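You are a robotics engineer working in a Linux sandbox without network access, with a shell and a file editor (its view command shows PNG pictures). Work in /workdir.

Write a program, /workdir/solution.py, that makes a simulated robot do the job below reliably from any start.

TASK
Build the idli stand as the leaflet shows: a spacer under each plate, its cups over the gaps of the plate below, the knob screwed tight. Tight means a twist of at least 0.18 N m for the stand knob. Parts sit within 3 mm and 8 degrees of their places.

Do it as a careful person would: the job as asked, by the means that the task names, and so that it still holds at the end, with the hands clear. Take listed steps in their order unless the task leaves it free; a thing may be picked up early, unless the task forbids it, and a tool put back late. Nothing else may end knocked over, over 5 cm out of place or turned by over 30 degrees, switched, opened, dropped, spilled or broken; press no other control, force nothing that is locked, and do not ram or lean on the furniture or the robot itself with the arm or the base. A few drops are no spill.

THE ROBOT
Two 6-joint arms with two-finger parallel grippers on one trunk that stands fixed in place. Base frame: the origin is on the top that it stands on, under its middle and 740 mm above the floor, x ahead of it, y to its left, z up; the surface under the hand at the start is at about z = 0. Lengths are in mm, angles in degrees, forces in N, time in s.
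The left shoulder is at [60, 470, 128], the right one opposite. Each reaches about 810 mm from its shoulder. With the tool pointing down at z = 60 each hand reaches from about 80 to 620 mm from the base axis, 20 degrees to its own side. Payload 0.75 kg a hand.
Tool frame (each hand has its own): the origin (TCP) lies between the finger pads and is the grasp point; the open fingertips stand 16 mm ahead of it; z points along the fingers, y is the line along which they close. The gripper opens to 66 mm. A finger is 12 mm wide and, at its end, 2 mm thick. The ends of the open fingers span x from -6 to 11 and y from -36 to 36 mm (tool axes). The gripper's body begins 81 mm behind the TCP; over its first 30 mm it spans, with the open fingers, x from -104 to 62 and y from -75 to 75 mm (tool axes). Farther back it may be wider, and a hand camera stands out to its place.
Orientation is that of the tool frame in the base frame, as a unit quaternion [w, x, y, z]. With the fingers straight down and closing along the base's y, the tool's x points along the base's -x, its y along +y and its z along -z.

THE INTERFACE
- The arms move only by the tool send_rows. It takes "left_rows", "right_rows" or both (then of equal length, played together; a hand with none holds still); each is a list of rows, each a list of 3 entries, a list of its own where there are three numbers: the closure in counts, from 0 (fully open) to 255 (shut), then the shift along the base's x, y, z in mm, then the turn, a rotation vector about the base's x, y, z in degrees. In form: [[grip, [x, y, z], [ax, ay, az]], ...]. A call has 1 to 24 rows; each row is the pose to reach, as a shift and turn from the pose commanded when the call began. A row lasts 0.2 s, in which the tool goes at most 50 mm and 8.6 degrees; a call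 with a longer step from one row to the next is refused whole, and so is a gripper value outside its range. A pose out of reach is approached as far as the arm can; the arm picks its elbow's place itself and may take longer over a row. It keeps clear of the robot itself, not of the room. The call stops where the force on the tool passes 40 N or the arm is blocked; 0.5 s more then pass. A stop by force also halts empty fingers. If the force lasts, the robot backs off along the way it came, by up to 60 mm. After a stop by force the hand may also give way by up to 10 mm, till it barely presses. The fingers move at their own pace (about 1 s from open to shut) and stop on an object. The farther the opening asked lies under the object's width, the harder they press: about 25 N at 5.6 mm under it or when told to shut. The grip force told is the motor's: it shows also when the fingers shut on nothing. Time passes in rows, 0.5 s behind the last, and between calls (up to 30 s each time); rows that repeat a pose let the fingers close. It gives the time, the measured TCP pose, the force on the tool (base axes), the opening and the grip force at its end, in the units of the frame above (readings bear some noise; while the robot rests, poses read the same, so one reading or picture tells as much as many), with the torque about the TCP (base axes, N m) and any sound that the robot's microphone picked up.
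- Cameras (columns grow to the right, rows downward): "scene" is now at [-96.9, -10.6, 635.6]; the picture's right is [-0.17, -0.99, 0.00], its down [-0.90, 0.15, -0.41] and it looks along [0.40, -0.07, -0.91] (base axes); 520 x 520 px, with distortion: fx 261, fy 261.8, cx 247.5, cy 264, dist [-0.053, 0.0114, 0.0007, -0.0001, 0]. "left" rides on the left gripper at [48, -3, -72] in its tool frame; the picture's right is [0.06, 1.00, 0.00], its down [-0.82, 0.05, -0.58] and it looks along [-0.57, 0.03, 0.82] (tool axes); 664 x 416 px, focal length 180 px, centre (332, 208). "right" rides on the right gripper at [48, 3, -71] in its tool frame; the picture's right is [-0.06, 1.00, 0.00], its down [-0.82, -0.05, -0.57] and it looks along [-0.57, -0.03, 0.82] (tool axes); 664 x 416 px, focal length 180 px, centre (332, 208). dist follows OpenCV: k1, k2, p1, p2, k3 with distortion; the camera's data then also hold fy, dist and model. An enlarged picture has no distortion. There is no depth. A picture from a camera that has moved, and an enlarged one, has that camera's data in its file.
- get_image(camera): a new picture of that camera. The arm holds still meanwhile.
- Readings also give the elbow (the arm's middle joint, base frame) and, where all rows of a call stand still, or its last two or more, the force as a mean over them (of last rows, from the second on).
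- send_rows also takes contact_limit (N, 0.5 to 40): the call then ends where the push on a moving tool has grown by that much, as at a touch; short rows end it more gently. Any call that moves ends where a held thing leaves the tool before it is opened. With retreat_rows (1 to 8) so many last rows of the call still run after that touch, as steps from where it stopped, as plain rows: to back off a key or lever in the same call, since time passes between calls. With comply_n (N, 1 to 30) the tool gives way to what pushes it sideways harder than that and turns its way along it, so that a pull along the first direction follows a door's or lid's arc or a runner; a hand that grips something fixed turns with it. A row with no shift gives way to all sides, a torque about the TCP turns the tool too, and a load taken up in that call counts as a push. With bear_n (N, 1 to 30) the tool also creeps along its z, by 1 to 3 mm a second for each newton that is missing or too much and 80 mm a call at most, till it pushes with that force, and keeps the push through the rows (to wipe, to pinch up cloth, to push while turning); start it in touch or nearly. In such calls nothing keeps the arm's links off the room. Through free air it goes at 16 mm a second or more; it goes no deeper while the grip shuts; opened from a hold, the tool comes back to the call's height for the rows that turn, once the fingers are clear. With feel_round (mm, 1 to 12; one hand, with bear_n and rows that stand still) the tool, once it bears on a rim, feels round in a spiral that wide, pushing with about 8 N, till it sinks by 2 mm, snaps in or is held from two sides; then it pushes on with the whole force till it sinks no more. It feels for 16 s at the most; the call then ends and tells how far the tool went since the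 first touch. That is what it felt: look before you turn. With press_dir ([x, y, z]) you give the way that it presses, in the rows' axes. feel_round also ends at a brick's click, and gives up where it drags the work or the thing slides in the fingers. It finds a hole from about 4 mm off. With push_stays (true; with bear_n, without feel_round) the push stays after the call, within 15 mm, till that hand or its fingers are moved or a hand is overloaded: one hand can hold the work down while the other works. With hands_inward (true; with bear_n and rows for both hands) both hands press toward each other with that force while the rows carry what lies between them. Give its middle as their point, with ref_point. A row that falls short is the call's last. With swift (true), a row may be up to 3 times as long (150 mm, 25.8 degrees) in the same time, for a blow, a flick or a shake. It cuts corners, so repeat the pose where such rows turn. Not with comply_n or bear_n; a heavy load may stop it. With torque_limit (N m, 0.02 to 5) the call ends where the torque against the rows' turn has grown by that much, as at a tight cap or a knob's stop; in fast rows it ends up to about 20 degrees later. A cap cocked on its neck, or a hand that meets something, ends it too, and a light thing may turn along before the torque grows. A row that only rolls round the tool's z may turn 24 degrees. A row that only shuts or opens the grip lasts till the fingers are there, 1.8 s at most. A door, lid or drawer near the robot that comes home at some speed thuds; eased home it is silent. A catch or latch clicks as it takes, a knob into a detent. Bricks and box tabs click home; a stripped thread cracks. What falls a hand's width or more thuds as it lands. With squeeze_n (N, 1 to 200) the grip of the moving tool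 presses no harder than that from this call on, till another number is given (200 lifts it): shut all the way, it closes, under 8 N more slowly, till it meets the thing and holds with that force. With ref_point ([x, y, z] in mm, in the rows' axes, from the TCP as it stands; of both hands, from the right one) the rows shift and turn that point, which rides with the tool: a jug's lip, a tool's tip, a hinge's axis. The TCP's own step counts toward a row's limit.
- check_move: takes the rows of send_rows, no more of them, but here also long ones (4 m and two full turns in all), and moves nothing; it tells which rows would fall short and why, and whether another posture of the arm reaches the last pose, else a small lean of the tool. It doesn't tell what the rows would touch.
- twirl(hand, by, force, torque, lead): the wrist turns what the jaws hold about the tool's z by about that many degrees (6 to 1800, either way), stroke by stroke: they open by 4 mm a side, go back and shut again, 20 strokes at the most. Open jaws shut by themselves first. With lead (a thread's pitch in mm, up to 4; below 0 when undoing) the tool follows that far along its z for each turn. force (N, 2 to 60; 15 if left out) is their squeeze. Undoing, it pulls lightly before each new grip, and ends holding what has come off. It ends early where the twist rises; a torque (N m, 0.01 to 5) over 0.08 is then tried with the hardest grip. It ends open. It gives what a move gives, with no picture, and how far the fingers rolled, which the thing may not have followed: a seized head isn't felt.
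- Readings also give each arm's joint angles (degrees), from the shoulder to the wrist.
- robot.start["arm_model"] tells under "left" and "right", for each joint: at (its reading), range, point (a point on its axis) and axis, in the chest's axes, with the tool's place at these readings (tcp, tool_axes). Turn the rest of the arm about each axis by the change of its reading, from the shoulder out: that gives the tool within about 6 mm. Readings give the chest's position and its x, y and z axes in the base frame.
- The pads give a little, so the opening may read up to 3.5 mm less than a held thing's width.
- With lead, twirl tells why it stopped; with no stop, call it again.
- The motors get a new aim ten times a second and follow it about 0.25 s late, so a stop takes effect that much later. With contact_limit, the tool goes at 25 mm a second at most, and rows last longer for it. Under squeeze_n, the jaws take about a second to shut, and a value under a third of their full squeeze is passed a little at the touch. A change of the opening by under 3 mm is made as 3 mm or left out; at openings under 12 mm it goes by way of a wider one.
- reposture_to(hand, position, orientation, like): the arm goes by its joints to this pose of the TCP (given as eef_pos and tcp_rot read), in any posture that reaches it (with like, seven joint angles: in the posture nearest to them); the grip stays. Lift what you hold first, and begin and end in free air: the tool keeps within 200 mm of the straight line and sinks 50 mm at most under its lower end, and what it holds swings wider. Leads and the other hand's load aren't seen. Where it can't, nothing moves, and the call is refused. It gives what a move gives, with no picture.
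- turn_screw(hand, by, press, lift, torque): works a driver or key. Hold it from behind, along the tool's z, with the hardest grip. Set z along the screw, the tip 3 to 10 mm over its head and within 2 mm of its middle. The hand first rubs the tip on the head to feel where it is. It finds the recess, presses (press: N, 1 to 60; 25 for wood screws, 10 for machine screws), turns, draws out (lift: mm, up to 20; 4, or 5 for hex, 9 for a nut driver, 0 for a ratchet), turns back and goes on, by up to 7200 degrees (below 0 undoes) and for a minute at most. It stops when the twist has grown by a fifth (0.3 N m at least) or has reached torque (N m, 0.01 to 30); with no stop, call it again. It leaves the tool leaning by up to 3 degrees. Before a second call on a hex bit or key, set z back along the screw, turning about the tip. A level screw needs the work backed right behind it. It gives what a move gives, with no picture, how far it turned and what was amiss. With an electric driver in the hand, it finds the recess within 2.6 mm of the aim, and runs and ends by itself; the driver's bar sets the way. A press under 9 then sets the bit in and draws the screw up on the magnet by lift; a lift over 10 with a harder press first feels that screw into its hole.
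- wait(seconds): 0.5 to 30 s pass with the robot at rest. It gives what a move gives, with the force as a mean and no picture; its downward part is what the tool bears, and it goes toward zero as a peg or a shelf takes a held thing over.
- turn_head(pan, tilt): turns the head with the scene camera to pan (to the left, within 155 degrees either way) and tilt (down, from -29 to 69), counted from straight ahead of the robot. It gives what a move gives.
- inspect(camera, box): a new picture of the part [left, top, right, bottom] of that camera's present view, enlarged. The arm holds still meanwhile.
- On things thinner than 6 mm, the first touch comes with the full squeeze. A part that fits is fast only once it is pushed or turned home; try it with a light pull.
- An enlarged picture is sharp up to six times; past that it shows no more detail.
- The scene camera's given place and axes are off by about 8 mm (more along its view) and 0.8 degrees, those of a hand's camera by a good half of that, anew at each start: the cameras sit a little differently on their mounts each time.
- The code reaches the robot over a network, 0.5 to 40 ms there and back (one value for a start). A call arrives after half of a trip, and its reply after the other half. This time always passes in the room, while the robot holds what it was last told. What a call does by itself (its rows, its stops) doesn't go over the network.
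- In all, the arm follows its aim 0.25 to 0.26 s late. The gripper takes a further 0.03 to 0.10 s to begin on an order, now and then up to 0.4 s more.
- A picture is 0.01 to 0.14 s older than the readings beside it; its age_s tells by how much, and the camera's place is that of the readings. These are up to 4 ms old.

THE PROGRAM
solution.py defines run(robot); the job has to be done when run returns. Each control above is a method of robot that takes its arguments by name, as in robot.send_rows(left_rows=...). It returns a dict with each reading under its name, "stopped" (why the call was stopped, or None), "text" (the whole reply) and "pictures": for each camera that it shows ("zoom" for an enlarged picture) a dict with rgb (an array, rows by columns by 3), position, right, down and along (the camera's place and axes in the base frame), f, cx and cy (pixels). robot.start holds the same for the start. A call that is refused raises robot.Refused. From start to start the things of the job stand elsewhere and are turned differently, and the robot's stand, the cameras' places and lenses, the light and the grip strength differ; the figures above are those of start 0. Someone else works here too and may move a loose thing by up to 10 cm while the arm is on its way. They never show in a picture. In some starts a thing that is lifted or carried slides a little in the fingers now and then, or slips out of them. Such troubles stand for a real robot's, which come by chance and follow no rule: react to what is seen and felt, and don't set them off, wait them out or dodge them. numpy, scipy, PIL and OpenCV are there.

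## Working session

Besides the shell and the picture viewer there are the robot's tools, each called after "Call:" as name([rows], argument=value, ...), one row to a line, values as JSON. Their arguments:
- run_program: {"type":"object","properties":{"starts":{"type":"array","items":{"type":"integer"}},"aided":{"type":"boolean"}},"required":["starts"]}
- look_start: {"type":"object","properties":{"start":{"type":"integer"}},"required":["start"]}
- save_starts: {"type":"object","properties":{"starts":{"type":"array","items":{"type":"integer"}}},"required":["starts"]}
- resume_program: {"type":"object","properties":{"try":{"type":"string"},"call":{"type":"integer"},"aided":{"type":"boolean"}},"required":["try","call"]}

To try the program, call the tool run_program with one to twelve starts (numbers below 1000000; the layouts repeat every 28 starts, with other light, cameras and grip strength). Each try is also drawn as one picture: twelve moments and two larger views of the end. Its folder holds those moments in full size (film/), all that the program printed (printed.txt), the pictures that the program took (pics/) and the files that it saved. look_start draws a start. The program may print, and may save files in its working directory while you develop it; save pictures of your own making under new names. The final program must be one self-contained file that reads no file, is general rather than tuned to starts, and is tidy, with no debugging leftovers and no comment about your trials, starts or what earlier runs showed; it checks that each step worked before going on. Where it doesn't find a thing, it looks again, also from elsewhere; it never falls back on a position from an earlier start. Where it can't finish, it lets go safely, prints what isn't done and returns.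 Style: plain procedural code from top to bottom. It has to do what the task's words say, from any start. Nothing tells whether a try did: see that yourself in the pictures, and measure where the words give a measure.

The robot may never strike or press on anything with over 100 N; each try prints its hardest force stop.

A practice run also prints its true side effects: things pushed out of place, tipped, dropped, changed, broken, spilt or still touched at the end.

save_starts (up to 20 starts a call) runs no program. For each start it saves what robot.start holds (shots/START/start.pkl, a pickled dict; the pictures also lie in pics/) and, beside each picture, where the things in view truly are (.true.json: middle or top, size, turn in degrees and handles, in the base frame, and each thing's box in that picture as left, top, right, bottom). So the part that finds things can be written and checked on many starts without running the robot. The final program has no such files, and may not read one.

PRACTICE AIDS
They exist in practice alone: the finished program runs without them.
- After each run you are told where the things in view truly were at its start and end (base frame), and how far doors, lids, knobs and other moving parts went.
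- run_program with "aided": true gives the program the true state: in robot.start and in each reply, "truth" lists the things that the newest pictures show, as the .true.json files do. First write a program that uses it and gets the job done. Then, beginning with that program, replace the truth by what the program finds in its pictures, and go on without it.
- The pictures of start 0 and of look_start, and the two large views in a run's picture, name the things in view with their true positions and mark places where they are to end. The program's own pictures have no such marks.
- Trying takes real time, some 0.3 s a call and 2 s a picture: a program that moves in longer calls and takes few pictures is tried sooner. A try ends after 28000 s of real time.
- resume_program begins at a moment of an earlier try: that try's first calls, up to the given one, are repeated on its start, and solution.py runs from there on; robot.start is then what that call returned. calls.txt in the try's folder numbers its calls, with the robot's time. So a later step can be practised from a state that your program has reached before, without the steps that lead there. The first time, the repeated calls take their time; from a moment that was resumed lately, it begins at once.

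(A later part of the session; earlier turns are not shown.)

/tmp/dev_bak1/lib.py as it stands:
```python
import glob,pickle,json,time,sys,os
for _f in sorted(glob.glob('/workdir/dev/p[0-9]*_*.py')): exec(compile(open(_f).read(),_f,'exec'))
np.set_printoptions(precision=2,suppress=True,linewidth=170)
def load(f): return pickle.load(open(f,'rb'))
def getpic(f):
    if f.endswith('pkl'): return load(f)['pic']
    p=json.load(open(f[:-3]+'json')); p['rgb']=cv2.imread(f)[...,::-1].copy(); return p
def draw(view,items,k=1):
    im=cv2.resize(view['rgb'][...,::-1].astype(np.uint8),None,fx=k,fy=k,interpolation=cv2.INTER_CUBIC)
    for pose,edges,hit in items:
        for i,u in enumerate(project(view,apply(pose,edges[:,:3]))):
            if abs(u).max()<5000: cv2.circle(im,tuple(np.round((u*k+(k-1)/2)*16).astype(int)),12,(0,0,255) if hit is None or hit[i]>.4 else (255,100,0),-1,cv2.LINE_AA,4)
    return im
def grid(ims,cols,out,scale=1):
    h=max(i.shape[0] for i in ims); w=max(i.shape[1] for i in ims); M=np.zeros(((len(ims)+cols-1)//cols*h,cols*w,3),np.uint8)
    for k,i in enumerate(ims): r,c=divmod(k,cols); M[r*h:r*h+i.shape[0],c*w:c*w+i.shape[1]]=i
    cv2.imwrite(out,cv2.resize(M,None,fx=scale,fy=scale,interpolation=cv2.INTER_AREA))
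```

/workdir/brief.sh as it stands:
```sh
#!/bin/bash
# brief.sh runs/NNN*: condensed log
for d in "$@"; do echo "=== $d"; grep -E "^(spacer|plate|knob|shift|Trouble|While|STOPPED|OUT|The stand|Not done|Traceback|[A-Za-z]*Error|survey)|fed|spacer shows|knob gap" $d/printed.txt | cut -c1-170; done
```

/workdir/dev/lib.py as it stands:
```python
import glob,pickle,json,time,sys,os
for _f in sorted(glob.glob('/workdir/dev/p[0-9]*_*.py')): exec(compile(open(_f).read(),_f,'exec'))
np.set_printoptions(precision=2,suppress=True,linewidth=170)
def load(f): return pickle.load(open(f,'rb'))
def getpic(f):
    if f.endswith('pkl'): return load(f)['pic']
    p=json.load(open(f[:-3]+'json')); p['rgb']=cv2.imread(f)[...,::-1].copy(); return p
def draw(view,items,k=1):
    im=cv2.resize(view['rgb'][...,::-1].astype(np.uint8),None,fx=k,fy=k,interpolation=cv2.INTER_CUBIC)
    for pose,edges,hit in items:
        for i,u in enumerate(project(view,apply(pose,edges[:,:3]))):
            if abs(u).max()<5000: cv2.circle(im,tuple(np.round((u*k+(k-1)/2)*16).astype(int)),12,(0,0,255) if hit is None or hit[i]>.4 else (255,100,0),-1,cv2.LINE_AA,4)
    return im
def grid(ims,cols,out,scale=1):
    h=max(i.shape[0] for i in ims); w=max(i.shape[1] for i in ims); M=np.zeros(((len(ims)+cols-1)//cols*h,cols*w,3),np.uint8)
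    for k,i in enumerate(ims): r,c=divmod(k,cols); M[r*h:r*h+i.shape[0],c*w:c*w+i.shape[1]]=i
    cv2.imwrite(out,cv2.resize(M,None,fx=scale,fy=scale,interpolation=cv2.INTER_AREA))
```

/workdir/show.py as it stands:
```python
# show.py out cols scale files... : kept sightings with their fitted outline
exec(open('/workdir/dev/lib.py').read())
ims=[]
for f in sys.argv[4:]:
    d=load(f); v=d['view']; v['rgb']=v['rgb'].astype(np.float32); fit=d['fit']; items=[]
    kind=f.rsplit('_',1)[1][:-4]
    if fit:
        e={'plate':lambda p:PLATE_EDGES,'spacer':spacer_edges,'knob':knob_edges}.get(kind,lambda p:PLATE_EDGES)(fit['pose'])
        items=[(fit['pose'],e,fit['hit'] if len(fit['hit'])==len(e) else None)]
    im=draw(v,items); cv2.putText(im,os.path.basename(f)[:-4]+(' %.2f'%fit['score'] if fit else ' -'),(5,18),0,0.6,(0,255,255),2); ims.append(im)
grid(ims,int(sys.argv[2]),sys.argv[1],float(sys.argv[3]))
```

Call:
run_program(starts=[0,1,2,3,4,5])

```text
start 0: the program ran to its end; ended at 471 s after 350 calls; force stops 0; side effects: none; picture: runs/020_start0/film.png
truly, at the start (base frame, mm): idli stand base middle [202.0, -70.0, 79.0], turned -103.0 degrees; spacer middle [364.0, 172.0, 8.0], turned -82.0 degrees; idli plate middle [115.0, 168.0, 13.0], turned 97.0 degrees; spacer middle [300.0, 254.0, 8.0], turned 66.0 degrees; idli plate middle [232.0, -314.0, 13.0], turned -140.0 degrees; spacer middle [254.0, 93.0, 8.0], turned -25.0 degrees; idli plate middle [511.0, -255.0, 13.0], turned -75.0 degrees; stand knob middle [356.0, 13.0, 17.0], turned -24.0 degrees; leaflet middle [564.0, 126.0, 133.0], turned -90.0 degrees
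truly, at the end (base frame, mm): idli stand base middle [205.0, -74.0, 79.0], turned -106.0 degrees; spacer middle [205.0, -74.0, 86.0], turned -126.0 degrees; idli plate middle [205.0, -75.0, 99.0], turned 74.0 degrees; spacer middle [205.0, -74.0, 120.0], turned 24.0 degrees; idli plate middle [205.0, -74.0, 65.0], turned -151.0 degrees; idli plate middle [205.0, -75.0, 133.0], turned -62.0 degrees; stand knob middle [205.0, -74.0, 162.0], turned -34.0 degrees; leaflet middle [564.0, 126.0, 133.0], turned -90.0 degrees
1
knob left 15 -96 -85 1.4 t 219.1 call 231
     k086_knob (0.49, None)
  saw knob [-1.03 -0.16 -2.86] 0.07
     k087_knob (0.53, None)
  saw knob [ 0.12 -1.86 -1.34] 0.75
     k088_knob (0.54, None)
  held knob 30.2 [ 0.52 -0.65  0.62 -0.06  0.03  0.  ]
     k089_plate (0.48, 7)
  rod [0.34 0.01 0.31] 0.28 7 0.48
  fed [-0.02 -0.03 -2.33  0.41  0.11 -0.04]
     k090_knob (0.6, None)
  held knob 30.2 [-0.02  0.04 -0.15 -0.45 -0.05 -0.  ]
  down [-0.   -0.12 -4.62  0.38  0.14 -0.01]
     k091_plate (0.74, 12)
  stand [202.8 -53.3 132.4] 32.5 0.05 12 0.74
     k092_knob (0.58, None)
  knob gap 6.17 0.66
CHECKPOINT c252 call 252
     k093_plate (0.56, 9)
  axis [ 0.2 -0.  -0.3] 0.0 9 tcp [  1.7  -1.  183.1]
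  press 15.1 30.2
  roll 16.0 0.06 15.5 None
  roll 155.0 0.04 12.5 None
  stroke done 321.3 None
     k094_plate (0.53, 9)
  axis [ 0.8 -2.6 -0.1] -1.2 9 tcp [ -0.6  -2.5 148.3]
  press 16.8 30.2
  roll 13.0 0.08 14.1 None
  roll 156.0 0.06 12.5 None
  stroke done 339.3 None
     k095_plate (0.52, 9)
  axis [ 1.2 -2.   0.1] -0.8 9 tcp [ -1.4  -1.  149.7]
  press 13.9 30.2
  roll 13.0 0.06 12.3 None
  roll 155.0 0.07 12.4 None
  stroke done 357.3 None
     k096_plate (0.48, 8)
  axis [-0.3 -0.8 -0.1] -0.4 8 tcp [ -0.6  -3.3 148.3]
  press 16.2 30.2
  roll 14.0 0.06 13.1 None
  roll 155.0 0.07 12.3 None
  stroke done 379.1 None
     k097_plate (0.49, 8)
  axis [ 0.2 -0.4  0.2] 0.1 8 tcp [  0.   -4.1 144.3]
  press 16.6 30.2
  roll 14.0 0.06 14.1 None
  roll 155.0 0.02 12.0 None
  stroke done 399.1 None
     k098_plate (0.51, 8)
  axis [ 0.  -0.2  0. ] -0.0 8 tcp [ -0.8  -1.4 147.8]
  press 15.9 30.2
  roll 14.0 0.05 15.5 None
  roll 155.0 0.06 13.0 None
  stroke done 418.1 None
     k099_plate (0.49, 8)
  axis [ 0.4 -0.1  0. ] 0.1 8 tcp [ -0.3  -2.  147.2]
  press 15.3 30.2
  roll 14.0 0.05 15.4 None
  roll 155.0 -0.15 -0.2 stopped in row 17 (right hand): the torque grew by the amount asked; t
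  stroke done 439.1 None
     k100_plate (0.53, 8)
  axis [-0.1 -0.3 -0.2] -0.4 8 tcp [ -3.8   0.  140.2]
  press 15.5 30.2
  step -154.0 0.19 16.5 0.06
  step -151.0 0.18 14.4 0.06
  step -148.0 0.24 16.2 0.06
  step -145.0 0.29 15.0 0.06
  step -142.0 0.32 14.7 0.06
  step -139.0 0.27 15.7 0.06
  step -136.0 0.25 13.1 0.06
  step -133.0 0.29 14.5 0.06
  step -130.0 0.35 13.8 0.06
  stroke done 460.1 None
     k101_plate (0.73, 12)
  stand [205.2 -59.  131.9] 29.3 0.07 12 0.73
     k102_knob (0.58, None)
  knob gap -1.61 0.3
The stand is built and its knob is tight.

start 1: the program ran to its end; ended at 433 s after 307 calls; force stops 0; side effects: none; picture: runs/020_start1/film.png
truly, at the start (base frame, mm): idli stand base middle [221.0, 47.0, 79.0], turned -79.0 degrees; spacer middle [286.0, 324.0, 8.0], turned 26.0 degrees; idli plate middle [125.0, 282.0, 13.0], turned -87.0 degrees; spacer middle [297.0, 264.0, 8.0], turned -17.0 degrees; idli plate middle [142.0, -241.0, 13.0], turned 121.0 degrees; spacer middle [248.0, -93.0, 8.0], turned 36.0 degrees; idli plate middle [422.0, -300.0, 13.0], turned 27.0 degrees; stand knob middle [392.0, 104.0, 17.0], turned 46.0 degrees; leaflet middle [569.0, 287.0, 133.0], turned -89.0 degrees
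truly, at the end (base frame, mm): idli stand base middle [220.0, 48.0, 79.0], turned -79.0 degrees; spacer middle [220.0, 48.0, 120.0], turned -2.0 degrees; idli plate middle [219.0, 48.0, 65.0], turned -125.0 degrees; spacer middle [219.0, 48.0, 86.0], turned -39.0 degrees; idli plate middle [219.0, 48.0, 99.0], turned 100.0 degrees; spacer middle [220.0, 48.0, 52.0], turned 48.0 degrees; idli plate middle [220.0, 49.0, 133.0], turned 54.0 degrees; stand knob middle [220.0, 48.0, 162.0], turned -25.0 degrees; leaflet middle [569.0, 287.0, 133.0], turned -89.0 degrees
 stand [220.9  47.3 131.6] 55.7 0.08 12 0.76
     k072_knob None
CHECKPOINT c193 call 193
knob left 0 -18 -69 0.6 t 205.1 call 193
     k073_knob (0.49, None)
  saw knob [ 0.83  0.9  -2.74] 0.2
     k074_knob (0.45, None)
  saw knob [ 0.88  0.55 -1.84] 0.22
     k075_knob (0.59, None)
  held knob 30.2 [ 0.51  0.75 -0.68 -1.2  -0.65 -0.  ]
     k076_plate (0.6, 9)
  rod [ 0.35 -0.1  -0.08] 0.3 9 0.6
  fed [-0.17  0.37 -0.7   0.22 -0.08 -0.06]
     k077_knob (0.46, None)
  held knob 30.2 [ 0.17 -0.46 -0.18 -0.78 -0.37  0.  ]
  down [-0.23  0.37 -2.99  0.22 -0.01  0.07]
     k078_plate (0.73, 12)
  stand [220.4  47.9 132. ] 55.6 0.08 12 0.73
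     k079_knob (0.49, None)
  knob gap 6.37 0.62
CHECKPOINT c214 call 214
     k080_plate (0.64, 10)
  axis [ 0.6  0.2 -0.6] -0.1 10 tcp [ -1.9  -3.  182.6]
  press 15.3 30.3
  roll 16.0 0.06 13.6 None
  roll 155.0 0.08 14.3 None
  stroke done 289.6 None
     k081_plate (0.55, 9)
  axis [-0.4  0.3  0. ] 0.0 9 tcp [  0.7  -1.1 150.7]
  press 15.3 30.2
  roll 15.0 0.05 13.2 None
  roll 155.0 0.08 14.7 None
  stroke done 309.6 None
     k082_plate (0.55, 8)
  axis [ 0.3 -0.1  0.2] 0.1 8 tcp [  0.2  -0.8 151.4]
  press 14.3 30.2
  roll 15.0 0.08 14.4 None
  roll 155.0 0.0 13.6 None
  stroke done 329.8 None
     k083_plate (0.54, 8)
  axis [-0.2  0.2 -0.3] -0.0 8 tcp [ -0.2   0.  150.1]
  press 15.1 30.2
  roll 15.0 0.03 14.6 None
  roll 155.0 0.02 14.6 None
  stroke done 350.7 None
     k084_plate (0.54, 8)
  axis [-0.3  0.6  0.1] 0.1 8 tcp [ -0.3   0.2 150.2]
  press 16.6 30.2
  roll 15.0 0.07 15.0 None
  roll 155.0 0.06 13.3 None
  stroke done 369.8 None
     k085_plate (0.57, 9)
  axis [-0.3  0.2  0.1] -0.3 9 tcp [ -0.7  -0.4 150.8]
  press 16.1 30.2
  roll 16.0 0.02 12.9 None
  roll 155.0 0.03 14.1 None
  stroke done 388.9 None
     k086_plate (0.55, 8)
  axis [-0.6  0.3  0.2] -0.1 8 tcp [ -1.   -0.4 150.2]
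  press 15.2 30.2
  roll 15.0 0.02 12.7 None
  roll 153.0 -0.13 4.8 stopped in row 17 (left hand): the torque grew by the amount asked; th
  step 154.0 0.18 7.0 0.06
  stroke done 409.6 None
     k087_plate (0.6, 10)
  axis [-0.4  0.5 -0.4] -0.8 10 tcp [ -1.   -2.5 153.9]
  press 14.5 30.1
  step -153.0 0.22 13.6 0.06
  step -150.0 0.23 13.3 0.06
  step -147.0 0.26 12.2 0.06
  step -144.0 0.31 13.1 0.06
  step -141.0 0.34 12.1 0.06
  stroke done 426.7 None
     k088_plate (0.72, 12)
  stand [219.3  49.5 131.6] 54.3 0.03 12 0.72
     k089_knob (0.53, None)
  knob gap -1.76 0.25
The stand is built and its knob is tight.

start 2: the program ran to its end; ended at 194 s after 217 calls; force stops 0; side effects: none; picture: runs/020_start2/film.png
truly, at the start (base frame, mm): idli stand base middle [311.0, -41.0, 79.0], turned -94.0 degrees; spacer middle [337.0, 90.0, 8.0], turned 118.0 degrees; idli plate middle [289.0, 244.0, 13.0], turned 22.0 degrees; spacer middle [451.0, 44.0, 8.0], turned -27.0 degrees; idli plate middle [168.0, -260.0, 13.0], turned -103.0 degrees; spacer middle [463.0, -130.0, 8.0], turned -44.0 degrees; idli plate middle [442.0, -359.0, 13.0], turned 119.0 degrees; stand knob middle [435.0, 89.0, 17.0], turned 90.0 degrees; leaflet middle [649.0, 114.0, 133.0], turned -93.0 degrees
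truly, at the end (base frame, mm): idli stand base middle [380.0, -85.0, 79.0], turned -95.0 degrees; spacer middle [380.0, -86.0, 86.0], turned 46.0 degrees; idli plate middle [289.0, 244.0, 13.0], turned 22.0 degrees; spacer middle [380.0, -86.0, 52.0], turned -22.0 degrees; idli plate middle [380.0, -86.0, 65.0], turned -140.0 degrees; spacer middle [463.0, -130.0, 8.0], turned -44.0 degrees; idli plate middle [381.0, -86.0, 99.0], turned 175.0 degrees; stand knob middle [435.0, 89.0, 17.0], turned 90.0 degrees
154
     k056_plate (0.67, 12)
  stand [ 377.1 -100.8   98. ] 84.1 0.09 12 0.67
     k057_spacer None
  spacer shows [0.08 0.08 0.06 0.1  0.1 ]
     k058_plate (0.76, 12)
survey [('p', [289.0, 230.0]), ('k', [432.0, 73.0])] [[570.0, 314.0], [544.0, -108.0]]
CHECKPOINT c163 call 163
Trouble: no spacer was found within reach
CHECKPOINT t163 call 163
     k059_plate (0.67, 12)
  stand [ 377.  -100.8   98.1] 84.1 0.1 12 0.67
     k060_spacer None
  spacer shows [0.06 0.06 0.06 0.06 0.13]
     k061_plate (0.76, 12)
survey [('p', [289.0, 230.0]), ('k', [432.0, 73.0])] [[570.0, 314.0], [544.0, -108.0]]
CHECKPOINT c172 call 172
Trouble: no spacer was found within reach
CHECKPOINT t172 call 172
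     k062_plate (0.65, 12)
  stand [ 377.  -100.8   98.1] 84.1 0.09 12 0.65
     k063_spacer None
  spacer shows [0.09 0.08 0.06 0.09 0.09]
     k064_plate (0.76, 12)
survey [('p', [289.0, 230.0]), ('k', [432.0, 73.0])] [[570.0, 314.0], [544.0, -108.0]]
CHECKPOINT c181 call 181
Trouble: no spacer was found within reach
CHECKPOINT t181 call 181
     k065_plate (0.66, 12)
  stand [ 377.  -100.8   98.1] 84.1 0.09 12 0.66
     k066_spacer None
  spacer shows [0.09 0.08 0.09 0.12 0.11]
     k067_plate (0.76, 12)
survey [('p', [289.0, 230.0]), ('k', [432.0, 73.0])] [[570.0, 314.0], [544.0, -108.0]]
CHECKPOINT c190 call 190
Trouble: no spacer was found within reach
CHECKPOINT t190 call 190
     k068_plate (0.66, 12)
  stand [ 376.9 -100.7   98.2] 84.1 0.09 12 0.66
     k069_spacer None
  spacer shows [0.08 0.1  0.07 0.11 0.11]
     k070_plate (0.77, 12)
survey [('p', [289.0, 230.0]), ('k', [432.0, 73.0])] [[570.0, 314.0], [544.0, -108.0]]
CHECKPOINT c199 call 199
Trouble: no spacer was found within reach
CHECKPOINT t199 call 199
     k071_plate (0.66, 12)
  stand [ 377.  -100.8   98.1] 84.1 0.09 12 0.66
     k072_spacer None
  spacer shows [0.08 0.07 0.1  0.08 0.12]
     k073_plate (0.77, 12)
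survey [('p', [289.0, 230.0]), ('k', [432.0, 73.0])] [[570.0, 314.0], [544.0, -108.0]]
CHECKPOINT c208 call 208
Trouble: no spacer was found within reach
CHECKPOINT t208 call 208
     k074_plate (0.66, 12)
  stand [ 376.9 -100.8   98.2] 84.1 0.09 12 0.66
     k075_spacer None
  spacer shows [0.13 0.09 0.08 0.09 0.12]
     k076_plate (0.76, 12)
survey [('p', [289.0, 230.0]), ('k', [432.0, 73.0])] [[570.0, 314.0], [544.0, -108.0]]
CHECKPOINT c217 call 217
Trouble: no spacer was found within reach
CHECKPOINT t217 call 217
Not done: 2 of 3 spacers and 2 of 3 plates are on, and the knob is not on.

start 3: the program ran to its end; ended at 468 s after 325 calls; force stops 0; side effects: none; picture: runs/020_start3/film.png
truly, at the start (base frame, mm): idli stand base middle [179.0, -11.0, 79.0], turned -92.0 degrees; spacer middle [342.0, 232.0, 8.0], turned -155.0 degrees; idli plate middle [114.0, 234.0, 13.0], turned 65.0 degrees; spacer middle [369.0, 109.0, 8.0], turned 134.0 degrees; idli plate middle [142.0, -232.0, 13.0], turned 119.0 degrees; spacer middle [210.0, 376.0, 8.0], turned -102.0 degrees; idli plate middle [401.0, -218.0, 13.0], turned -164.0 degrees; stand knob middle [310.0, 27.0, 17.0], turned 164.0 degrees; leaflet middle [506.0, 237.0, 133.0], turned -90.0 degrees
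truly, at the end (base frame, mm): idli stand base middle [196.0, -27.0, 79.0], turned -93.0 degrees; spacer middle [196.0, -27.0, 86.0], turned 141.0 degrees; idli plate middle [196.0, -27.0, 99.0], turned 87.0 degrees; spacer middle [196.0, -27.0, 52.0], turned 56.0 degrees; idli plate middle [196.0, -27.0, 65.0], turned 132.0 degrees; spacer middle [196.0, -27.0, 120.0], turned -54.0 degrees; idli plate middle [196.0, -27.0, 133.0], turned -139.0 degrees; stand knob middle [196.0, -27.0, 162.0], turned -170.0 degrees; leaflet middle [506.0, 237.0, 133.0], turned -90.0 degrees
l 207
knob left 30 -132 -86 5.8 t 233.3 call 207
     k075_knob (0.6, None)
  saw knob [-2.94 -3.33 -5.28] 0.58
     k076_knob (0.57, None)
  saw knob [-0.72 -1.41 -0.99] 0.42
     k077_knob (0.54, None)
  held knob 30.3 [ 0.27 -0.83  0.77  0.54  0.53 -0.  ]
     k078_plate (0.41, 5)
  rod [ 0.23  0.15 -0.29] 0.4 5 0.41
  fed [ 0.09  1.5  -3.84  0.54  0.12  0.06]
     k079_knob (0.54, None)
  held knob 30.3 [ 0.5  -0.15 -0.15  0.25 -0.57  0.01]
  down [-0.08  1.39 -2.52  0.29  0.25  0.37]
     k080_plate (0.75, 12)
  stand [187.6 -28.9 132.4] 42.7 0.02 12 0.75
     k081_knob (0.58, None)
  knob gap 6.25 0.47
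CHECKPOINT c230 call 230
     k082_plate (0.65, 10)
  axis [ 0.6 -0.2 -0.9] -0.1 10 tcp [ -1.2   3.2 183.8]
  press 14.8 30.6
  roll 15.0 0.1 15.8 None
  roll 155.0 0.08 15.0 None
  stroke done 320.0 None
     k083_plate (0.55, 8)
  axis [ 0.4 -0.7  0.1] 0.3 8 tcp [  0.3  -0.4 147.1]
  press 16.4 30.6
  roll 15.0 0.08 16.0 None
  roll 155.0 0.09 14.4 None
  stroke done 341.0 None
     k084_plate (0.55, 8)
  axis [-0.2 -0.4  0. ] -0.1 8 tcp [  0.3  -0.7 147.7]
  press 15.6 30.3
  roll 15.0 0.05 15.5 None
  roll 155.0 0.03 15.5 None
  stroke done 360.9 None
     k085_plate (0.55, 8)
  axis [ 0.2  0.3 -0. ] 0.2 8 tcp [  0.2   0.3 150.5]
  press 14.2 30.3
  roll 15.0 0.04 13.7 None
  roll 155.0 0.05 11.0 None
  stroke done 379.7 None
     k086_plate (0.51, 7)
  axis [ 0.3 -0.1  0. ] -0.0 7 tcp [ -0.   -0.1 149.3]
  press 13.4 30.3
  roll 15.0 0.04 13.4 None
  roll 155.0 0.04 12.7 None
  stroke done 397.9 None
     k087_plate (0.54, 8)
  axis [-0.  -0.2 -0. ] 0.0 8 tcp [  0.5   0.5 150.9]
  press 15.3 30.3
  roll 15.0 0.04 15.3 None
  roll 155.0 0.06 13.0 None
  stroke done 416.6 None
     k088_plate (0.55, 8)
  axis [ 0.1 -0.1 -0.1] -0.0 8 tcp [  0.2   0.1 149.9]
  press 13.9 30.3
  roll 15.0 0.02 13.6 None
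  roll 154.0 -0.18 2.9 stopped in row 17 (right hand): the torque grew by the amount asked; t
  stroke done 436.8 None
     k089_plate (0.56, 8)
  axis [ 0.1  0.3 -0.1] -0.3 8 tcp [  3.3   1.5 153.7]
  press 10.9 30.3
  step -152.0 0.21 11.1 0.05
  step -149.0 0.25 9.0 0.05
  step -146.0 0.3 8.6 0.05
  step -143.0 0.24 8.9 0.05
  step -140.0 0.32 10.0 0.05
  step -137.0 0.28 9.3 0.05
  step -134.0 0.29 10.0 0.05
  step -131.0 0.32 9.8 0.05
  step -128.0 0.37 9.2 0.05
  stroke done 458.0 None
     k090_plate (0.74, 12)
  stand [188.7 -32.9 132.1] 40.9 0.05 12 0.74
     k091_knob (0.62, None)
  knob gap -1.55 0.3
The stand is built and its knob is tight.

start 4: the program ran to its end; ended at 279 s after 281 calls; force stops 0; side effects: none; picture: runs/020_start4/film.png
truly, at the start (base frame, mm): idli stand base middle [166.0, -59.0, 79.0], turned -90.0 degrees; spacer middle [252.0, 312.0, 8.0], turned -165.0 degrees; idli plate middle [88.0, 263.0, 13.0], turned -30.0 degrees; spacer middle [330.0, 113.0, 8.0], turned -6.0 degrees; idli plate middle [54.0, -272.0, 13.0], turned -176.0 degrees; spacer middle [360.0, -40.0, 8.0], turned -121.0 degrees; idli plate middle [442.0, -317.0, 13.0], turned 170.0 degrees; stand knob middle [288.0, 53.0, 17.0], turned -167.0 degrees; leaflet middle [514.0, 159.0, 133.0], turned -90.0 degrees
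truly, at the end (base frame, mm): idli stand base middle [192.0, -90.0, 79.0], turned -89.0 degrees; spacer middle [191.0, -91.0, 120.0], turned 127.0 degrees; idli plate middle [88.0, 263.0, 13.0], turned -30.0 degrees; spacer middle [192.0, -91.0, 86.0], turned -39.0 degrees; idli plate middle [192.0, -91.0, 65.0], turned -134.0 degrees; spacer middle [192.0, -90.0, 52.0], turned -67.0 degrees; idli plate middle [192.0, -91.0, 99.0], turned -179.0 degrees; stand knob middle [288.0, 53.0, 17.0], turned -167.0 degrees; leaflet middle [514.0, 159.0, 133.0], turned -90.0 degrees
 spacer [-0.01  0.21  0.36] 0.13
     k073_spacer (0.73, None)
  held spacer 16.6 [-0.19  0.01  1.53 -0.16 -0.03  0.  ]
     k074_plate (0.55, 8)
  rod [ 0.68  0.18 -0.31] 0.15 8 0.55
  fed [-0.02 -0.14 -5.76  0.46  0.1   0.02]
     k075_spacer (0.73, None)
  held spacer 16.6 [-0.01  0.02  0.01 -0.02  0.06 -0.  ]
     k076_plate (0.56, 8)
  rod [ 1.   -0.14 -0.41] 0.1 8 0.56
  fed [ 0.09 -0.16 -3.14  0.16  0.09  0.03]
     k077_spacer (0.72, None)
  held spacer 16.6 [-0.   -0.02 -0.03  0.02 -0.01  0.  ]
  down [ 0.08 -0.42 -1.47  0.01  0.05 -0.08]
     k078_plate (0.75, 12)
  stand [201.7 -85.2  98.3] 1.7 0.13 12 0.75
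     k079_spacer None
  spacer shows [0.28 0.44 0.44 0.28 0.22]
CHECKPOINT c233 call 233
Trouble: no plate was found within reach
CHECKPOINT t233 call 233
     k080_plate (0.75, 12)
  stand [201.7 -85.2  98.3] 1.7 0.12 12 0.75
     k081_plate (0.8, 12)
survey [('p', [95.0, 268.0]), ('k', [298.0, 60.0])] [[430.0, 379.0], [432.0, -43.0]]
CHECKPOINT c241 call 241
Trouble: no plate was found within reach
CHECKPOINT t241 call 241
     k082_plate (0.75, 12)
  stand [201.7 -85.2  98.3] 1.7 0.12 12 0.75
     k083_plate (0.8, 12)
survey [('p', [95.0, 268.0]), ('k', [298.0, 60.0])] [[430.0, 379.0], [432.0, -43.0]]
CHECKPOINT c249 call 249
Trouble: no plate was found within reach
CHECKPOINT t249 call 249
     k084_plate (0.75, 12)
  stand [201.7 -85.2  98.3] 1.7 0.12 12 0.75
     k085_plate (0.8, 12)
survey [('p', [95.0, 268.0]), ('k', [298.0, 60.0])] [[430.0, 379.0], [432.0, -43.0]]
CHECKPOINT c257 call 257
Trouble: no plate was found within reach
CHECKPOINT t257 call 257
     k086_plate (0.75, 12)
  stand [201.7 -85.2  98.3] 1.7 0.12 12 0.75
     k087_plate (0.8, 12)
survey [('p', [95.0, 268.0]), ('k', [298.0, 60.0])] [[430.0, 379.0], [432.0, -43.0]]
CHECKPOINT c265 call 265
Trouble: no plate was found within reach
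CHECKPOINT t265 call 265
     k088_plate (0.74, 12)
  stand [201.7 -85.2  98.3] 1.7 0.13 12 0.74
     k089_plate (0.8, 12)
survey [('p', [95.0, 268.0]), ('k', [298.0, 60.0])] [[430.0, 379.0], [432.0, -43.0]]
CHECKPOINT c273 call 273
Trouble: no plate was found within reach
CHECKPOINT t273 call 273
     k090_plate (0.75, 12)
  stand [201.7 -85.2  98.3] 1.7 0.13 12 0.75
     k091_plate (0.8, 12)
survey [('p', [95.0, 268.0]), ('k', [298.0, 60.0])] [[430.0, 379.0], [432.0, -43.0]]
CHECKPOINT c281 call 281
Trouble: no plate was found within reach
CHECKPOINT t281 call 281
Not done: 3 of 3 spacers and 2 of 3 plates are on, and the knob is not on.

start 5: the program ran to its end; ended at 567 s after 438 calls; force stops 0; side effects: none; picture: runs/020_start5/film.png
truly, at the start (base frame, mm): idli stand base middle [264.0, 9.0, 79.0], turned -89.0 degrees; spacer middle [429.0, 193.0, 8.0], turned -126.0 degrees; idli plate middle [152.0, 252.0, 13.0], turned 132.0 degrees; spacer middle [467.0, 129.0, 8.0], turned 162.0 degrees; idli plate middle [179.0, -295.0, 13.0], turned 100.0 degrees; spacer middle [409.0, -6.0, 8.0], turned -125.0 degrees; idli plate middle [437.0, -294.0, 13.0], turned 108.0 degrees; stand knob middle [469.0, 5.0, 17.0], turned 141.0 degrees; leaflet middle [615.0, 205.0, 133.0], turned -89.0 degrees
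truly, at the end (base frame, mm): idli stand base middle [264.0, 14.0, 79.0], turned -89.0 degrees; idli plate middle [264.0, 13.0, 65.0], turned 136.0 degrees; spacer middle [264.0, 13.0, 86.0], turned 145.0 degrees; idli plate middle [264.0, 14.0, 99.0], turned 91.0 degrees; spacer middle [264.0, 14.0, 52.0], turned -89.0 degrees; idli plate middle [264.0, 14.0, 133.0], turned 136.0 degrees; stand knob middle [264.0, 14.0, 162.0], turned 123.0 degrees; leaflet middle [615.0, 205.0, 133.0], turned -89.0 degrees
.16 12 0.74
     k116_knob None
CHECKPOINT c327 call 327
knob left 30 -68 -66 3.2 t 346.1 call 327
     k117_knob (0.63, None)
  saw knob [ 1.51 -2.35 -4.15] 0.91
     k118_knob (0.59, None)
  saw knob [ 0.92 -1.41 -1.69] 0.6
     k119_knob (0.54, None)
  held knob 30.2 [ 1.72 -1.16  3.08 -0.02 -0.37  0.  ]
     k120_plate (0.51, 9)
  rod [ 0.33 -0.34 -0.48] 0.12 9 0.51
  fed [-0.2   0.9  -1.77  0.25  0.35 -0.02]
     k121_knob (0.57, None)
  held knob 30.2 [-0.15  0.33  0.4  -0.37 -0.08 -0.  ]
  down [-0.01  0.57 -4.53  0.61  0.47  0.13]
     k122_plate (0.67, 11)
  stand [268.8   9.2 132. ] 45.6 0.22 11 0.67
     k123_knob (0.44, None)
  knob gap 6.56 0.17
CHECKPOINT c348 call 348
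     k124_plate (0.7, 11)
  axis [-0.2 -0.1 -0.2] 0.2 11 tcp [ -1.5  -2.8 180.7]
  press 15.6 30.2
  roll 15.0 0.08 14.2 None
  roll 155.0 0.07 14.1 None
  stroke done 425.9 None
     k125_plate (0.56, 9)
  axis [ 0.3 -0.2 -0. ] -0.1 9 tcp [ -0.1  -0.8 151. ]
  press 14.7 30.2
  roll 15.0 0.05 15.9 None
  roll 155.0 0.01 14.6 None
  stroke done 444.8 None
     k126_plate (0.61, 10)
  axis [-0.  -0.1  0. ] -0.0 10 tcp [ -0.    0.2 149.4]
  press 15.8 30.2
  roll 15.0 0.03 16.2 None
  roll 155.0 0.05 14.8 None
  stroke done 463.4 None
     k127_plate (0.61, 10)
  axis [-0.6  1.2  0.1] -0.0 10 tcp [  1.   -1.1 153.4]
  press 15.8 30.2
  roll 15.0 0.04 14.8 None
  roll 155.0 0.03 12.8 None
  stroke done 483.4 None
     k128_plate (0.61, 10)
  axis [0.3 1.5 0.1] 0.5 10 tcp [ -2.7   2.6 151.2]
  press 15.5 30.2
  roll 15.0 0.07 15.5 None
  roll 155.0 0.04 14.0 None
  stroke done 502.2 None
     k129_plate (0.6, 9)
  axis [ 0.2  0.5 -0.2] -0.3 9 tcp [ -1.    0.1 150.2]
  press 15.7 30.2
  roll 15.0 0.05 12.5 None
  roll 155.0 0.07 14.9 None
  stroke done 521.0 None
     k130_plate (0.59, 9)
  axis [-0.1  0.   0. ] 0.1 9 tcp [ -0.4   0.2 150.1]
  press 14.7 30.2
  roll 15.0 0.06 13.6 None
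  roll 150.0 -0.17 1.5 stopped in row 16 (left hand): the torque grew by the amount asked; th
  step 152.0 0.22 6.6 0.05
  step 155.0 0.2 10.0 0.05
  stroke done 543.3 None
     k131_plate (0.62, 11)
  axis [-0.1  0.6 -0. ] 0.4 11 tcp [ -0.4  -4.1 155.5]
  press 14.8 29.9
  step -153.0 0.29 15.2 0.05
  step -150.0 0.24 13.6 0.05
  step -148.0 0.27 12.0 0.05
  step -144.0 0.32 14.6 0.05
  step -142.0 0.42 15.6 0.05
  stroke done 560.4 None
     k132_plate (0.72, 12)
  stand [269.2  13.1 131.3] 45.9 0.14 12 0.72
     k133_knob (0.48, None)
  knob gap -1.25 0.29
The stand is built and its knob is tight.
```

```bash
cd /workdir && ./brief.sh runs/020_start{0,1,3} | grep -v "knob gap" | cut -c1-110; ./brief.sh runs/020_start2 | head -24; ./brief.sh runs/020_start4 | head -30; ./brief.sh runs/020_start5
```

```text
=== runs/020_start0
survey [('p', [236.0, -299.0]), ('p', [111.0, 182.0]), ('p', [515.0, -235.0]), ('s', [251.0, 109.0]), ('s', [3
spacer left 15 -52 -85 0.8 t 31.3 call 53
  fed [ 0.34 -0.69  2.1  -0.54 -0.18  0.01]
  spacer shows [0.39 0.39 0.34 0.24 0.23]
plate right 0 64 57 0.1 t 50.4 call 74
Trouble: the plate isn't where it was seen
survey [('p', [111.0, 182.0]), ('p', [515.0, -235.0]), ('p', [204.0, -221.0]), ('s', [295.0, 271.0]), ('s', [3
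plate right 0 70 62 0.0 t 90.5 call 89
  fed [ 0.81 -0.5  -0.73  0.17 -0.07  0.1 ]
  spacer shows [0.14 0.08 0.12 0.12 0.11]
spacer left 15 -43 -85 0.8 t 80.7 call 112
  fed [ 0.16  0.22  1.53  0.1  -0.08 -0.01]
  spacer shows [0.3  0.42 0.4  0.29 0.28]
plate left 15 -100 -121 1.6 t 150.5 call 133
  fed [-0.53  0.59 -0.14 -0.25  0.09 -0.03]
  spacer shows [0.13 0.09 0.11 0.11 0.12]
spacer left 15 -40 -85 0.8 t 183.8 call 160
  fed [ 0.03  0.23 -7.47  0.72  0.19  0.22]
  fed [ 0.21  0.12  1.2  -0.02 -0.35  0.03]
  spacer shows [0.3  0.3  0.43 0.44 0.26]
plate right 0 37 54 0.1 t 121.0 call 188
STOPPED stopped in row 5 (right hand): the held thing left the tool; the commanded pose is now the measured on
Trouble: the right arm was stopped: stopped in row 5 (right hand): the held thing left the tool; the commanded
survey [('p', [514.0, -236.0]), ('k', [355.0, 30.0])] [[467.0, 359.0], [475.0, -65.0]]
plate right 0 37 56 0.1 t 236.5 call 207
  fed [ 0.02  0.44 -0.79  0.02  0.05 -0.04]
knob left 15 -96 -85 1.4 t 219.1 call 231
  fed [-0.02 -0.03 -2.33  0.41  0.11 -0.04]
The stand is built and its knob is tight.
=== runs/020_start1
survey [('p', [142.0, -240.0]), ('p', [124.0, 283.0]), ('p', [423.0, -298.0]), ('s', [296.0, 265.0]), ('s', [2
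spacer right 8 74 83 0.6 t 53.6 call 53
  fed [-0.27  0.21  1.18  0.02 -0.03  0.38]
  spacer shows [0.28 0.29 0.33 0.32 0.25]
plate left -15 -61 -98 0.9 t 31.8 call 75
  fed [-0.3   0.9   0.14 -0.31  0.15  0.04]
  spacer shows [0.14 0.13 0.15 0.13 0.14]
spacer left 0 -51 -69 0.0 t 113.9 call 98
  fed [-0.47  0.12 -0.71 -0.03  0.11 -0.22]
  spacer shows [0.26 0.29 0.32 0.33 0.22]
plate right 8 90 71 0.6 t 84.5 call 121
  fed [ 0.08 -0.15  1.84 -0.14 -0.05  0.34]
  spacer shows [0.11 0.12 0.12 0.09 0.09]
spacer left 0 -33 -69 0.0 t 144.0 call 147
  fed [ 0.15  0.29 -2.33  0.12 -0.02  0.28]
  spacer shows [0.19 0.26 0.35 0.36 0.34]
plate right 8 45 74 0.6 t 177.4 call 168
  fed [ 0.14 -0.68  1.53  0.15 -0.2   0.28]
knob left 0 -18 -69 0.6 t 205.1 call 193
  fed [-0.17  0.37 -0.7   0.22 -0.08 -0.06]
The stand is built and its knob is tight.
=== runs/020_start3
survey [('p', [109.0, 229.0]), ('p', [133.0, -237.0]), ('p', [393.0, -225.0]), ('s', [363.0, 101.0]), ('s', [2
shift right -8 36 [ 15. -13.   0.] 1.0
spacer left 22 -11 -96 1.9 t 33.1 call 68
  fed [-0.25 -0.5   0.02  0.16 -0.03 -0.44]
  spacer shows [0.18 0.26 0.29 0.33 0.34]
plate right 0 63 77 0.3 t 75.9 call 90
  fed [-0.53  0.2   0.26  0.15 -0.05 -0.02]
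  spacer shows [0.12 0.13 0.1  0.14 0.12]
spacer left 8 -42 -106 0.6 t 109.1 call 113
  fed [-0.92 -0.54  0.9  -0.05 -0.02 -0.4 ]
  spacer shows [0.33 0.33 0.28 0.29 0.23]
plate left 8 -119 -95 1.1 t 169.8 call 135
  fed [-0.71 -0.35 -0.13 -0.28  0.02 -0.11]
  spacer shows [0.15 0.16 0.13 0.14 0.12]
spacer left -22 -34 14 3.3 t 202.9 call 159
  fed [ 0.17  1.15  0.52 -0.21 -0.07  0.02]
  spacer shows [0.25 0.29 0.38 0.39 0.24]
plate right 0 36 64 0.3 t 138.7 call 181
  fed [ 0.39  0.36  0.94  0.07 -0.28 -0.04]
knob left 30 -132 -86 5.8 t 233.3 call 207
  fed [ 0.09  1.5  -3.84  0.54  0.12  0.06]
The stand is built and its knob is tight.
=== runs/020_start2
survey [('p', [289.0, 230.0]), ('p', [162.0, -273.0]), ('p', [436.0, -375.0]), ('s', [335.0, 76.0]), ('s', [448.0, 28.0]), ('k', [432.0, 73.0])] [[570.0, 314.0], [544.0, 
spacer left 30 -69 -61 3.9 t 33.7 call 53
  fed [-0.78  0.    1.22 -0.16 -0.12 -0.2 ]
  spacer shows [0.17 0.32 0.34 0.28 0.19]
plate right 0 73 35 0.1 t 54.1 call 77
  fed [-0.05  0.98  0.22  0.11 -0.01  0.15]
  spacer shows [0.12 0.1  0.12 0.12 0.07]
spacer left 30 15 -61 5.0 t 87.7 call 103
  fed [ 0.17 -1.04  2.47 -0.03  0.2   0.01]
  spacer shows [0.2  0.34 0.3  0.17 0.12]
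plate right 0 4 60 0.1 t 119.9 call 129
  fed [ 0.07  0.08  1.93  0.07 -0.22 -0.15]
  spacer shows [0.07 0.05 0.08 0.08 0.13]
Trouble: no spacer was found within reach
  spacer shows [0.08 0.08 0.06 0.1  0.1 ]
survey [('p', [289.0, 230.0]), ('k', [432.0, 73.0])] [[570.0, 314.0], [544.0, -108.0]]
Trouble: no spacer was found within reach
  spacer shows [0.06 0.06 0.06 0.06 0.13]
survey [('p', [289.0, 230.0]), ('k', [432.0, 73.0])] [[570.0, 314.0], [544.0, -108.0]]
Trouble: no spacer was found within reach
  spacer shows [0.09 0.08 0.06 0.09 0.09]
survey [('p', [289.0, 230.0]), ('k', [432.0, 73.0])] [[570.0, 314.0], [544.0, -108.0]]
Trouble: no spacer was found within reach
=== runs/020_start4
survey [('p', [66.0, -267.0]), ('p', [95.0, 268.0]), ('p', [454.0, -309.0]), ('s', [338.0, 120.0]), ('s', [370.0, -33.0]), ('s', [259.0, 319.0]), ('k', [298.0, 60.0])] [[
shift right -15 34 [ 28. -10.   0.] 1.2
STOPPED stopped in row 4 (right hand): the held thing left the tool; the commanded pose is now the measured one
Trouble: the right arm was stopped: stopped in row 4 (right hand): the held thing left the tool; the commanded pose is now the measured one
  spacer shows [0.13 0.12 0.14 0.14 0.11]
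survey [('p', [66.0, -267.0]), ('p', [95.0, 268.0]), ('p', [454.0, -309.0]), ('s', [338.0, 120.0]), ('s', [369.0, -33.0]), ('s', [259.0, 319.0]), ('k', [298.0, 60.0])] [[
shift right -8 43 [19. -7.  0.] 0.8
spacer right 8 55 90 0.4 t 95.3 call 93
  fed [ 0.86  0.24  0.04  0.   -0.08 -0.27]
  spacer shows [0.26 0.26 0.38 0.37 0.35]
plate right -22 18 60 2.9 t 127.9 call 117
  fed [ 0.54 -0.64 -0.13 -0.19 -0.39 -0.15]
  spacer shows [0.13 0.13 0.12 0.12 0.12]
spacer left 22 -82 -106 1.9 t 31.3 call 144
  fed [ 0.42  0.33 -5.65  0.69  0.17 -0.03]
  fed [-0.09  0.5  -4.23  0.15  0.05  0.11]
  fed [-0.78  0.72 -3.96  0.42  0.15 -0.42]
  spacer shows [0.3  0.43 0.43 0.4  0.23]
plate right 0 42 54 0.2 t 161.2 call 181
  fed [-0.07 -0.   -1.11  0.01  0.16  0.12]
  spacer shows [0.1  0.09 0.1  0.09 0.08]
spacer left 22 -37 -106 1.8 t 206.6 call 204
  fed [-0.02 -0.14 -5.76  0.46  0.1   0.02]
  fed [ 0.09 -0.16 -3.14  0.16  0.09  0.03]
  spacer shows [0.28 0.44 0.44 0.28 0.22]
Trouble: no plate was found within reach
survey [('p', [95.0, 268.0]), ('k', [298.0, 60.0])] [[430.0, 379.0], [432.0, -43.0]]
Trouble: no plate was found within reach
survey [('p', [95.0, 268.0]), ('k', [298.0, 60.0])] [[430.0, 379.0], [432.0, -43.0]]
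=== runs/020_start5
survey [('p', [185.0, -296.0]), ('p', [156.0, 250.0]), ('p', [443.0, -294.0]), ('s', [432.0, 193.0]), ('s', [471.0, 129.0]), ('s', [413.0, -6.0]), ('k', [473.0, 5.0])] [[
spacer right 15 23 66 3.6 t 50.4 call 53
  fed [-0.52  0.05  0.11 -0.01  0.04 -0.1 ]
  spacer shows [0.27 0.36 0.36 0.37 0.26]
plate left 0 -66 -62 0.0 t 30.9 call 75
  fed [-0.37  0.2   0.15 -0.12  0.07  0.03]
  spacer shows [0.11 0.1  0.1  0.08 0.06]
spacer left 8 -50 -66 0.6 t 111.9 call 99
  fed [-0.26  0.03 -1.22 -0.    0.07  0.05]
  spacer shows [0.25 0.24 0.31 0.33 0.28]
plate right 0 54 45 0.6 t 81.9 call 123
Trouble: the held plate doesn't show
survey [('p', [186.0, -297.0]), ('p', [443.0, -295.0]), ('s', [432.0, 193.0]), ('k', [473.0, 5.0])] [[524.0, 416.0], [532.0, -4.0]]
plate right 0 54 45 0.6 t 171.6 call 150
Trouble: the held plate doesn't show
survey [('p', [185.0, -296.0]), ('p', [443.0, -295.0]), ('s', [432.0, 193.0]), ('k', [473.0, 5.0])] [[524.0, 416.0], [532.0, -4.0]]
plate right 0 54 45 0.6 t 200.6 call 177
Trouble: the held plate doesn't show
survey [('p', [187.0, -296.0]), ('p', [443.0, -294.0]), ('s', [432.0, 193.0]), ('k', [473.0, 5.0])] [[524.0, 416.0], [532.0, -4.0]]
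plate right 0 54 45 0.6 t 229.6 call 204
Trouble: the held plate doesn't show
survey [('p', [188.0, -295.0]), ('p', [443.0, -295.0]), ('s', [432.0, 193.0]), ('k', [473.0, 5.0])] [[524.0, 416.0], [532.0, -4.0]]
plate right 0 54 45 0.6 t 258.3 call 231
Trouble: the held plate doesn't show
survey [('p', [189.0, -295.0]), ('p', [443.0, -295.0]), ('s', [432.0, 193.0]), ('k', [473.0, 5.0])] [[524.0, 416.0], [532.0, -4.0]]
plate right 0 54 44 0.6 t 287.1 call 258
  fed [-0.92 -0.66  0.48 -0.04  0.09 -0.17]
  spacer shows [0.1  0.09 0.09 0.07 0.07]
spacer left 0 -37 -66 0.1 t 143.7 call 283
  fed [-0.24 -0.01 -0.39 -0.03  0.06  0.16]
  spacer shows [0.26 0.28 0.34 0.34 0.23]
plate right 8 35 63 0.2 t 318.1 call 304
  fed [-0.57 -0.99  0.23 -0.1  -0.23  0.18]
knob left 30 -68 -66 3.2 t 346.1 call 327
  fed [-0.2   0.9  -1.77  0.25  0.35 -0.02]
  knob gap 6.56 0.17
  knob gap -1.25 0.29
The stand is built and its knob is tight.
```

```bash
cd /workdir && grep -n -B8 -m2 "held plate doesn't" runs/020_start5/printed.txt | cut -c1-150;  grep -n -A10 "call 258" runs/020_start5/printed.txt | cut -c1-150; grep -n -A28 "call 144" runs/020_start4/printed.txt | cut -c1-150; grep -n "  stand\|level" runs/020_start2/printed.txt | head -5
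```

```text
97-  saw plate [0.41 0.42 0.36] 0.2
98-     k049_plate (0.57, 10)
99-  held plate 21.2 [-0.2   0.93  1.33 -0.01 -0.35 -0.18]
100-     k050_plate (0.69, 11)
101-  stand [269.5   8.2  63.5] 46.0 0.12 11 0.69
102-     k051_plate (0.51, 9)
103-  held plate 21.2 [-0.03 -0.12  0.05  0.06 -0.03  0.03]
104-     k052_plate None
105:Trouble: the held plate doesn't show
--
117-  saw plate [-0.17  0.04 -0.44] 0.32
118-     k058_plate (0.57, 10)
119-  held plate 21.2 [ 0.78  0.77  0.96 -0.05 -0.26  0.01]
120-     k059_plate (0.69, 11)
121-  stand [269.5   8.2  63.4] 46.0 0.13 11 0.69
122-     k060_plate (0.53, 9)
123-  held plate 21.2 [-0.03 -0.06  0.07  0.01 -0.07 -0.  ]
124-     k061_plate None
125:Trouble: the held plate doesn't show
192:CHECKPOINT c258 call 258
193:plate right 0 54 44 0.6 t 287.1 call 258
194-     k092_plate (0.72, 12)
195-  saw plate [-0.02  0.16 -0.04] 0.04
196-     k093_plate (0.59, 10)
197-  saw plate [-0.44 -0.38 -0.31] 0.2
198-     k094_plate (0.56, 10)
199-  held plate 21.2 [-0.2   0.58  0.84 -0.06  0.03 -0.09]
200-     k095_plate (0.69, 11)
201-  stand [269.5   8.2  63.5] 46.0 0.11 11 0.69
202-     k096_plate (0.52, 9)
203-  held plate 21.2 [ 0.03 -0.02  0.05 -0.11  0.06 -0.02]
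100:CHECKPOINT c144 call 144
101:spacer left 22 -82 -106 1.9 t 31.3 call 144
102-     k051_spacer (0.63, None)
103-  saw spacer [0.36 0.55 1.6 ] 0.16
104-     k052_spacer (0.66, None)
105-  saw spacer [0.29 0.14 0.56] 0.32
106-     k053_spacer (0.69, None)
107-  held spacer 16.1 [-0.07  0.62  1.12 -0.34 -0.09  0.  ]
108-     k054_plate (0.57, 8)
109-  rod [0.55 0.08 0.18] 0.17 8 0.57
110-  fed [ 0.42  0.33 -5.65  0.69  0.17 -0.03]
111-     k055_spacer (0.7, None)
112-  held spacer 16.1 [0.06 0.51 0.   1.95 0.06 0.01]
113-     k056_plate (0.54, 8)
114-  rod [ 0.22 -0.38  0.02] 0.07 8 0.54
115-  fed [-0.09  0.5  -4.23  0.15  0.05  0.11]
116-     k057_spacer (0.72, None)
117-  held spacer 16.1 [ 0.    0.01  0.02 -0.01 -0.01  0.  ]
118-     k058_plate (0.53, 8)
119-  rod [ 0.24 -1.03  0.05] 0.08 8 0.53
120-  fed [-0.78  0.72 -3.96  0.42  0.15 -0.42]
121-     k059_spacer (0.71, None)
122-  held spacer 15.9 [ 0.   -0.   -0.03  0.07 -0.01  0.  ]
123-  down [-0.82  1.11 -4.75  0.71  0.12 -0.39]
124-     k060_plate (0.76, 12)
125-  stand [202.2 -84.3  64. ] 46.8 0.05 12 0.76
126-     k061_spacer None
127-  spacer shows [0.3  0.43 0.43 0.4  0.23]
128-CHECKPOINT c181 call 181
129-plate right 0 42 54 0.2 t 161.2 call 181
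5:level [([435.6, -374.9, 11.8], np.float64(0.05)), ([161.8, -273.1, 11.8], np.float64(0.05)), ([288.4, 229.2, 12.5], np.float64(0.04)), ([376.4, -100.4, 29.8], np.float64(0.04))]
49:  stand [ 377.3 -100.7   29.6] 84.0 0.07 12 0.69
61:  stand [ 377.4 -100.7   29.6] 84.0 0.08 12 0.7
71:  stand [ 377.2 -101.3   63.8] 39.0 0.12 8 0.6
89:  stand [ 376.8 -101.1   63.8] 39.0 0.14 8 0.61
```

```bash
cd /workdir && python3 show.py /tmp/a.png 3 1.0 runs/020_start5/k052*.pkl runs/020_start5/k097*.pkl runs/020_start5/k050*.pkl; grep -n -A4 "k097" runs/020_start5/printed.txt; grep -h "scene-arm" runs/020*/printed.txt
```

```text
204:     k097_plate (0.39, 4)
205-  scene-arm [0.54 0.02 0.1  0.39 0.02 0.04] 4 0.39
206-  fed [-0.92 -0.66  0.48 -0.04  0.09 -0.17]
207-     k098_plate (0.56, 10)
208-  held plate 21.2 [-0.   -0.    0.01  0.07 -0.05 -0.01]
  scene-arm [-0.4   0.31  0.33 -0.17  0.61 -0.06] 5 0.48
  scene-arm [ 0.22 -0.44 -0.03  0.64 -0.14 -0.06] 7 0.56
  scene-arm [-0.51  0.09  0.28  0.05  0.7   0.01] 5 0.47
  scene-arm [-0.32  0.14  0.27  0.01  0.03  0.06] 7 0.5
  scene-arm [-0.26 -0.9   0.1   0.21  0.32 -0.05] 4 0.45
  scene-arm [-1.   -0.8   0.4  -0.2   0.65 -0.1 ] 6 0.49
  scene-arm [ 0.11 -0.51 -0.18 -0.    0.35 -0.31] 4 0.42
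  scene-arm [-0.93 -0.21  0.46  0.04 -0.1  -0.05] 9 0.54
  scene-arm [-0.36 -0.59  0.48  0.35  0.84 -0.  ] 6 0.52
  scene-arm [-0.09 -0.28  0.32  0.17  0.35 -0.03] 6 0.51
  scene-arm [-0.44 -0.36  0.25 -0.02  0.94  0.01] 6 0.51
  scene-arm [ 0.66  0.18 -0.58 -0.37  0.51 -0.15] 7 0.47
  scene-arm [ 0.7  -0.04 -0.05  0.13  0.17 -0.03] 4 0.44
  scene-arm [ 0.23 -0.06 -0.01  0.    0.7  -0.05] 6 0.47
  scene-arm [0.54 0.02 0.1  0.39 0.02 0.04] 4 0.39
  scene-arm [ 0.19  0.   -0.11 -0.19  0.59  0.01] 6 0.49
```

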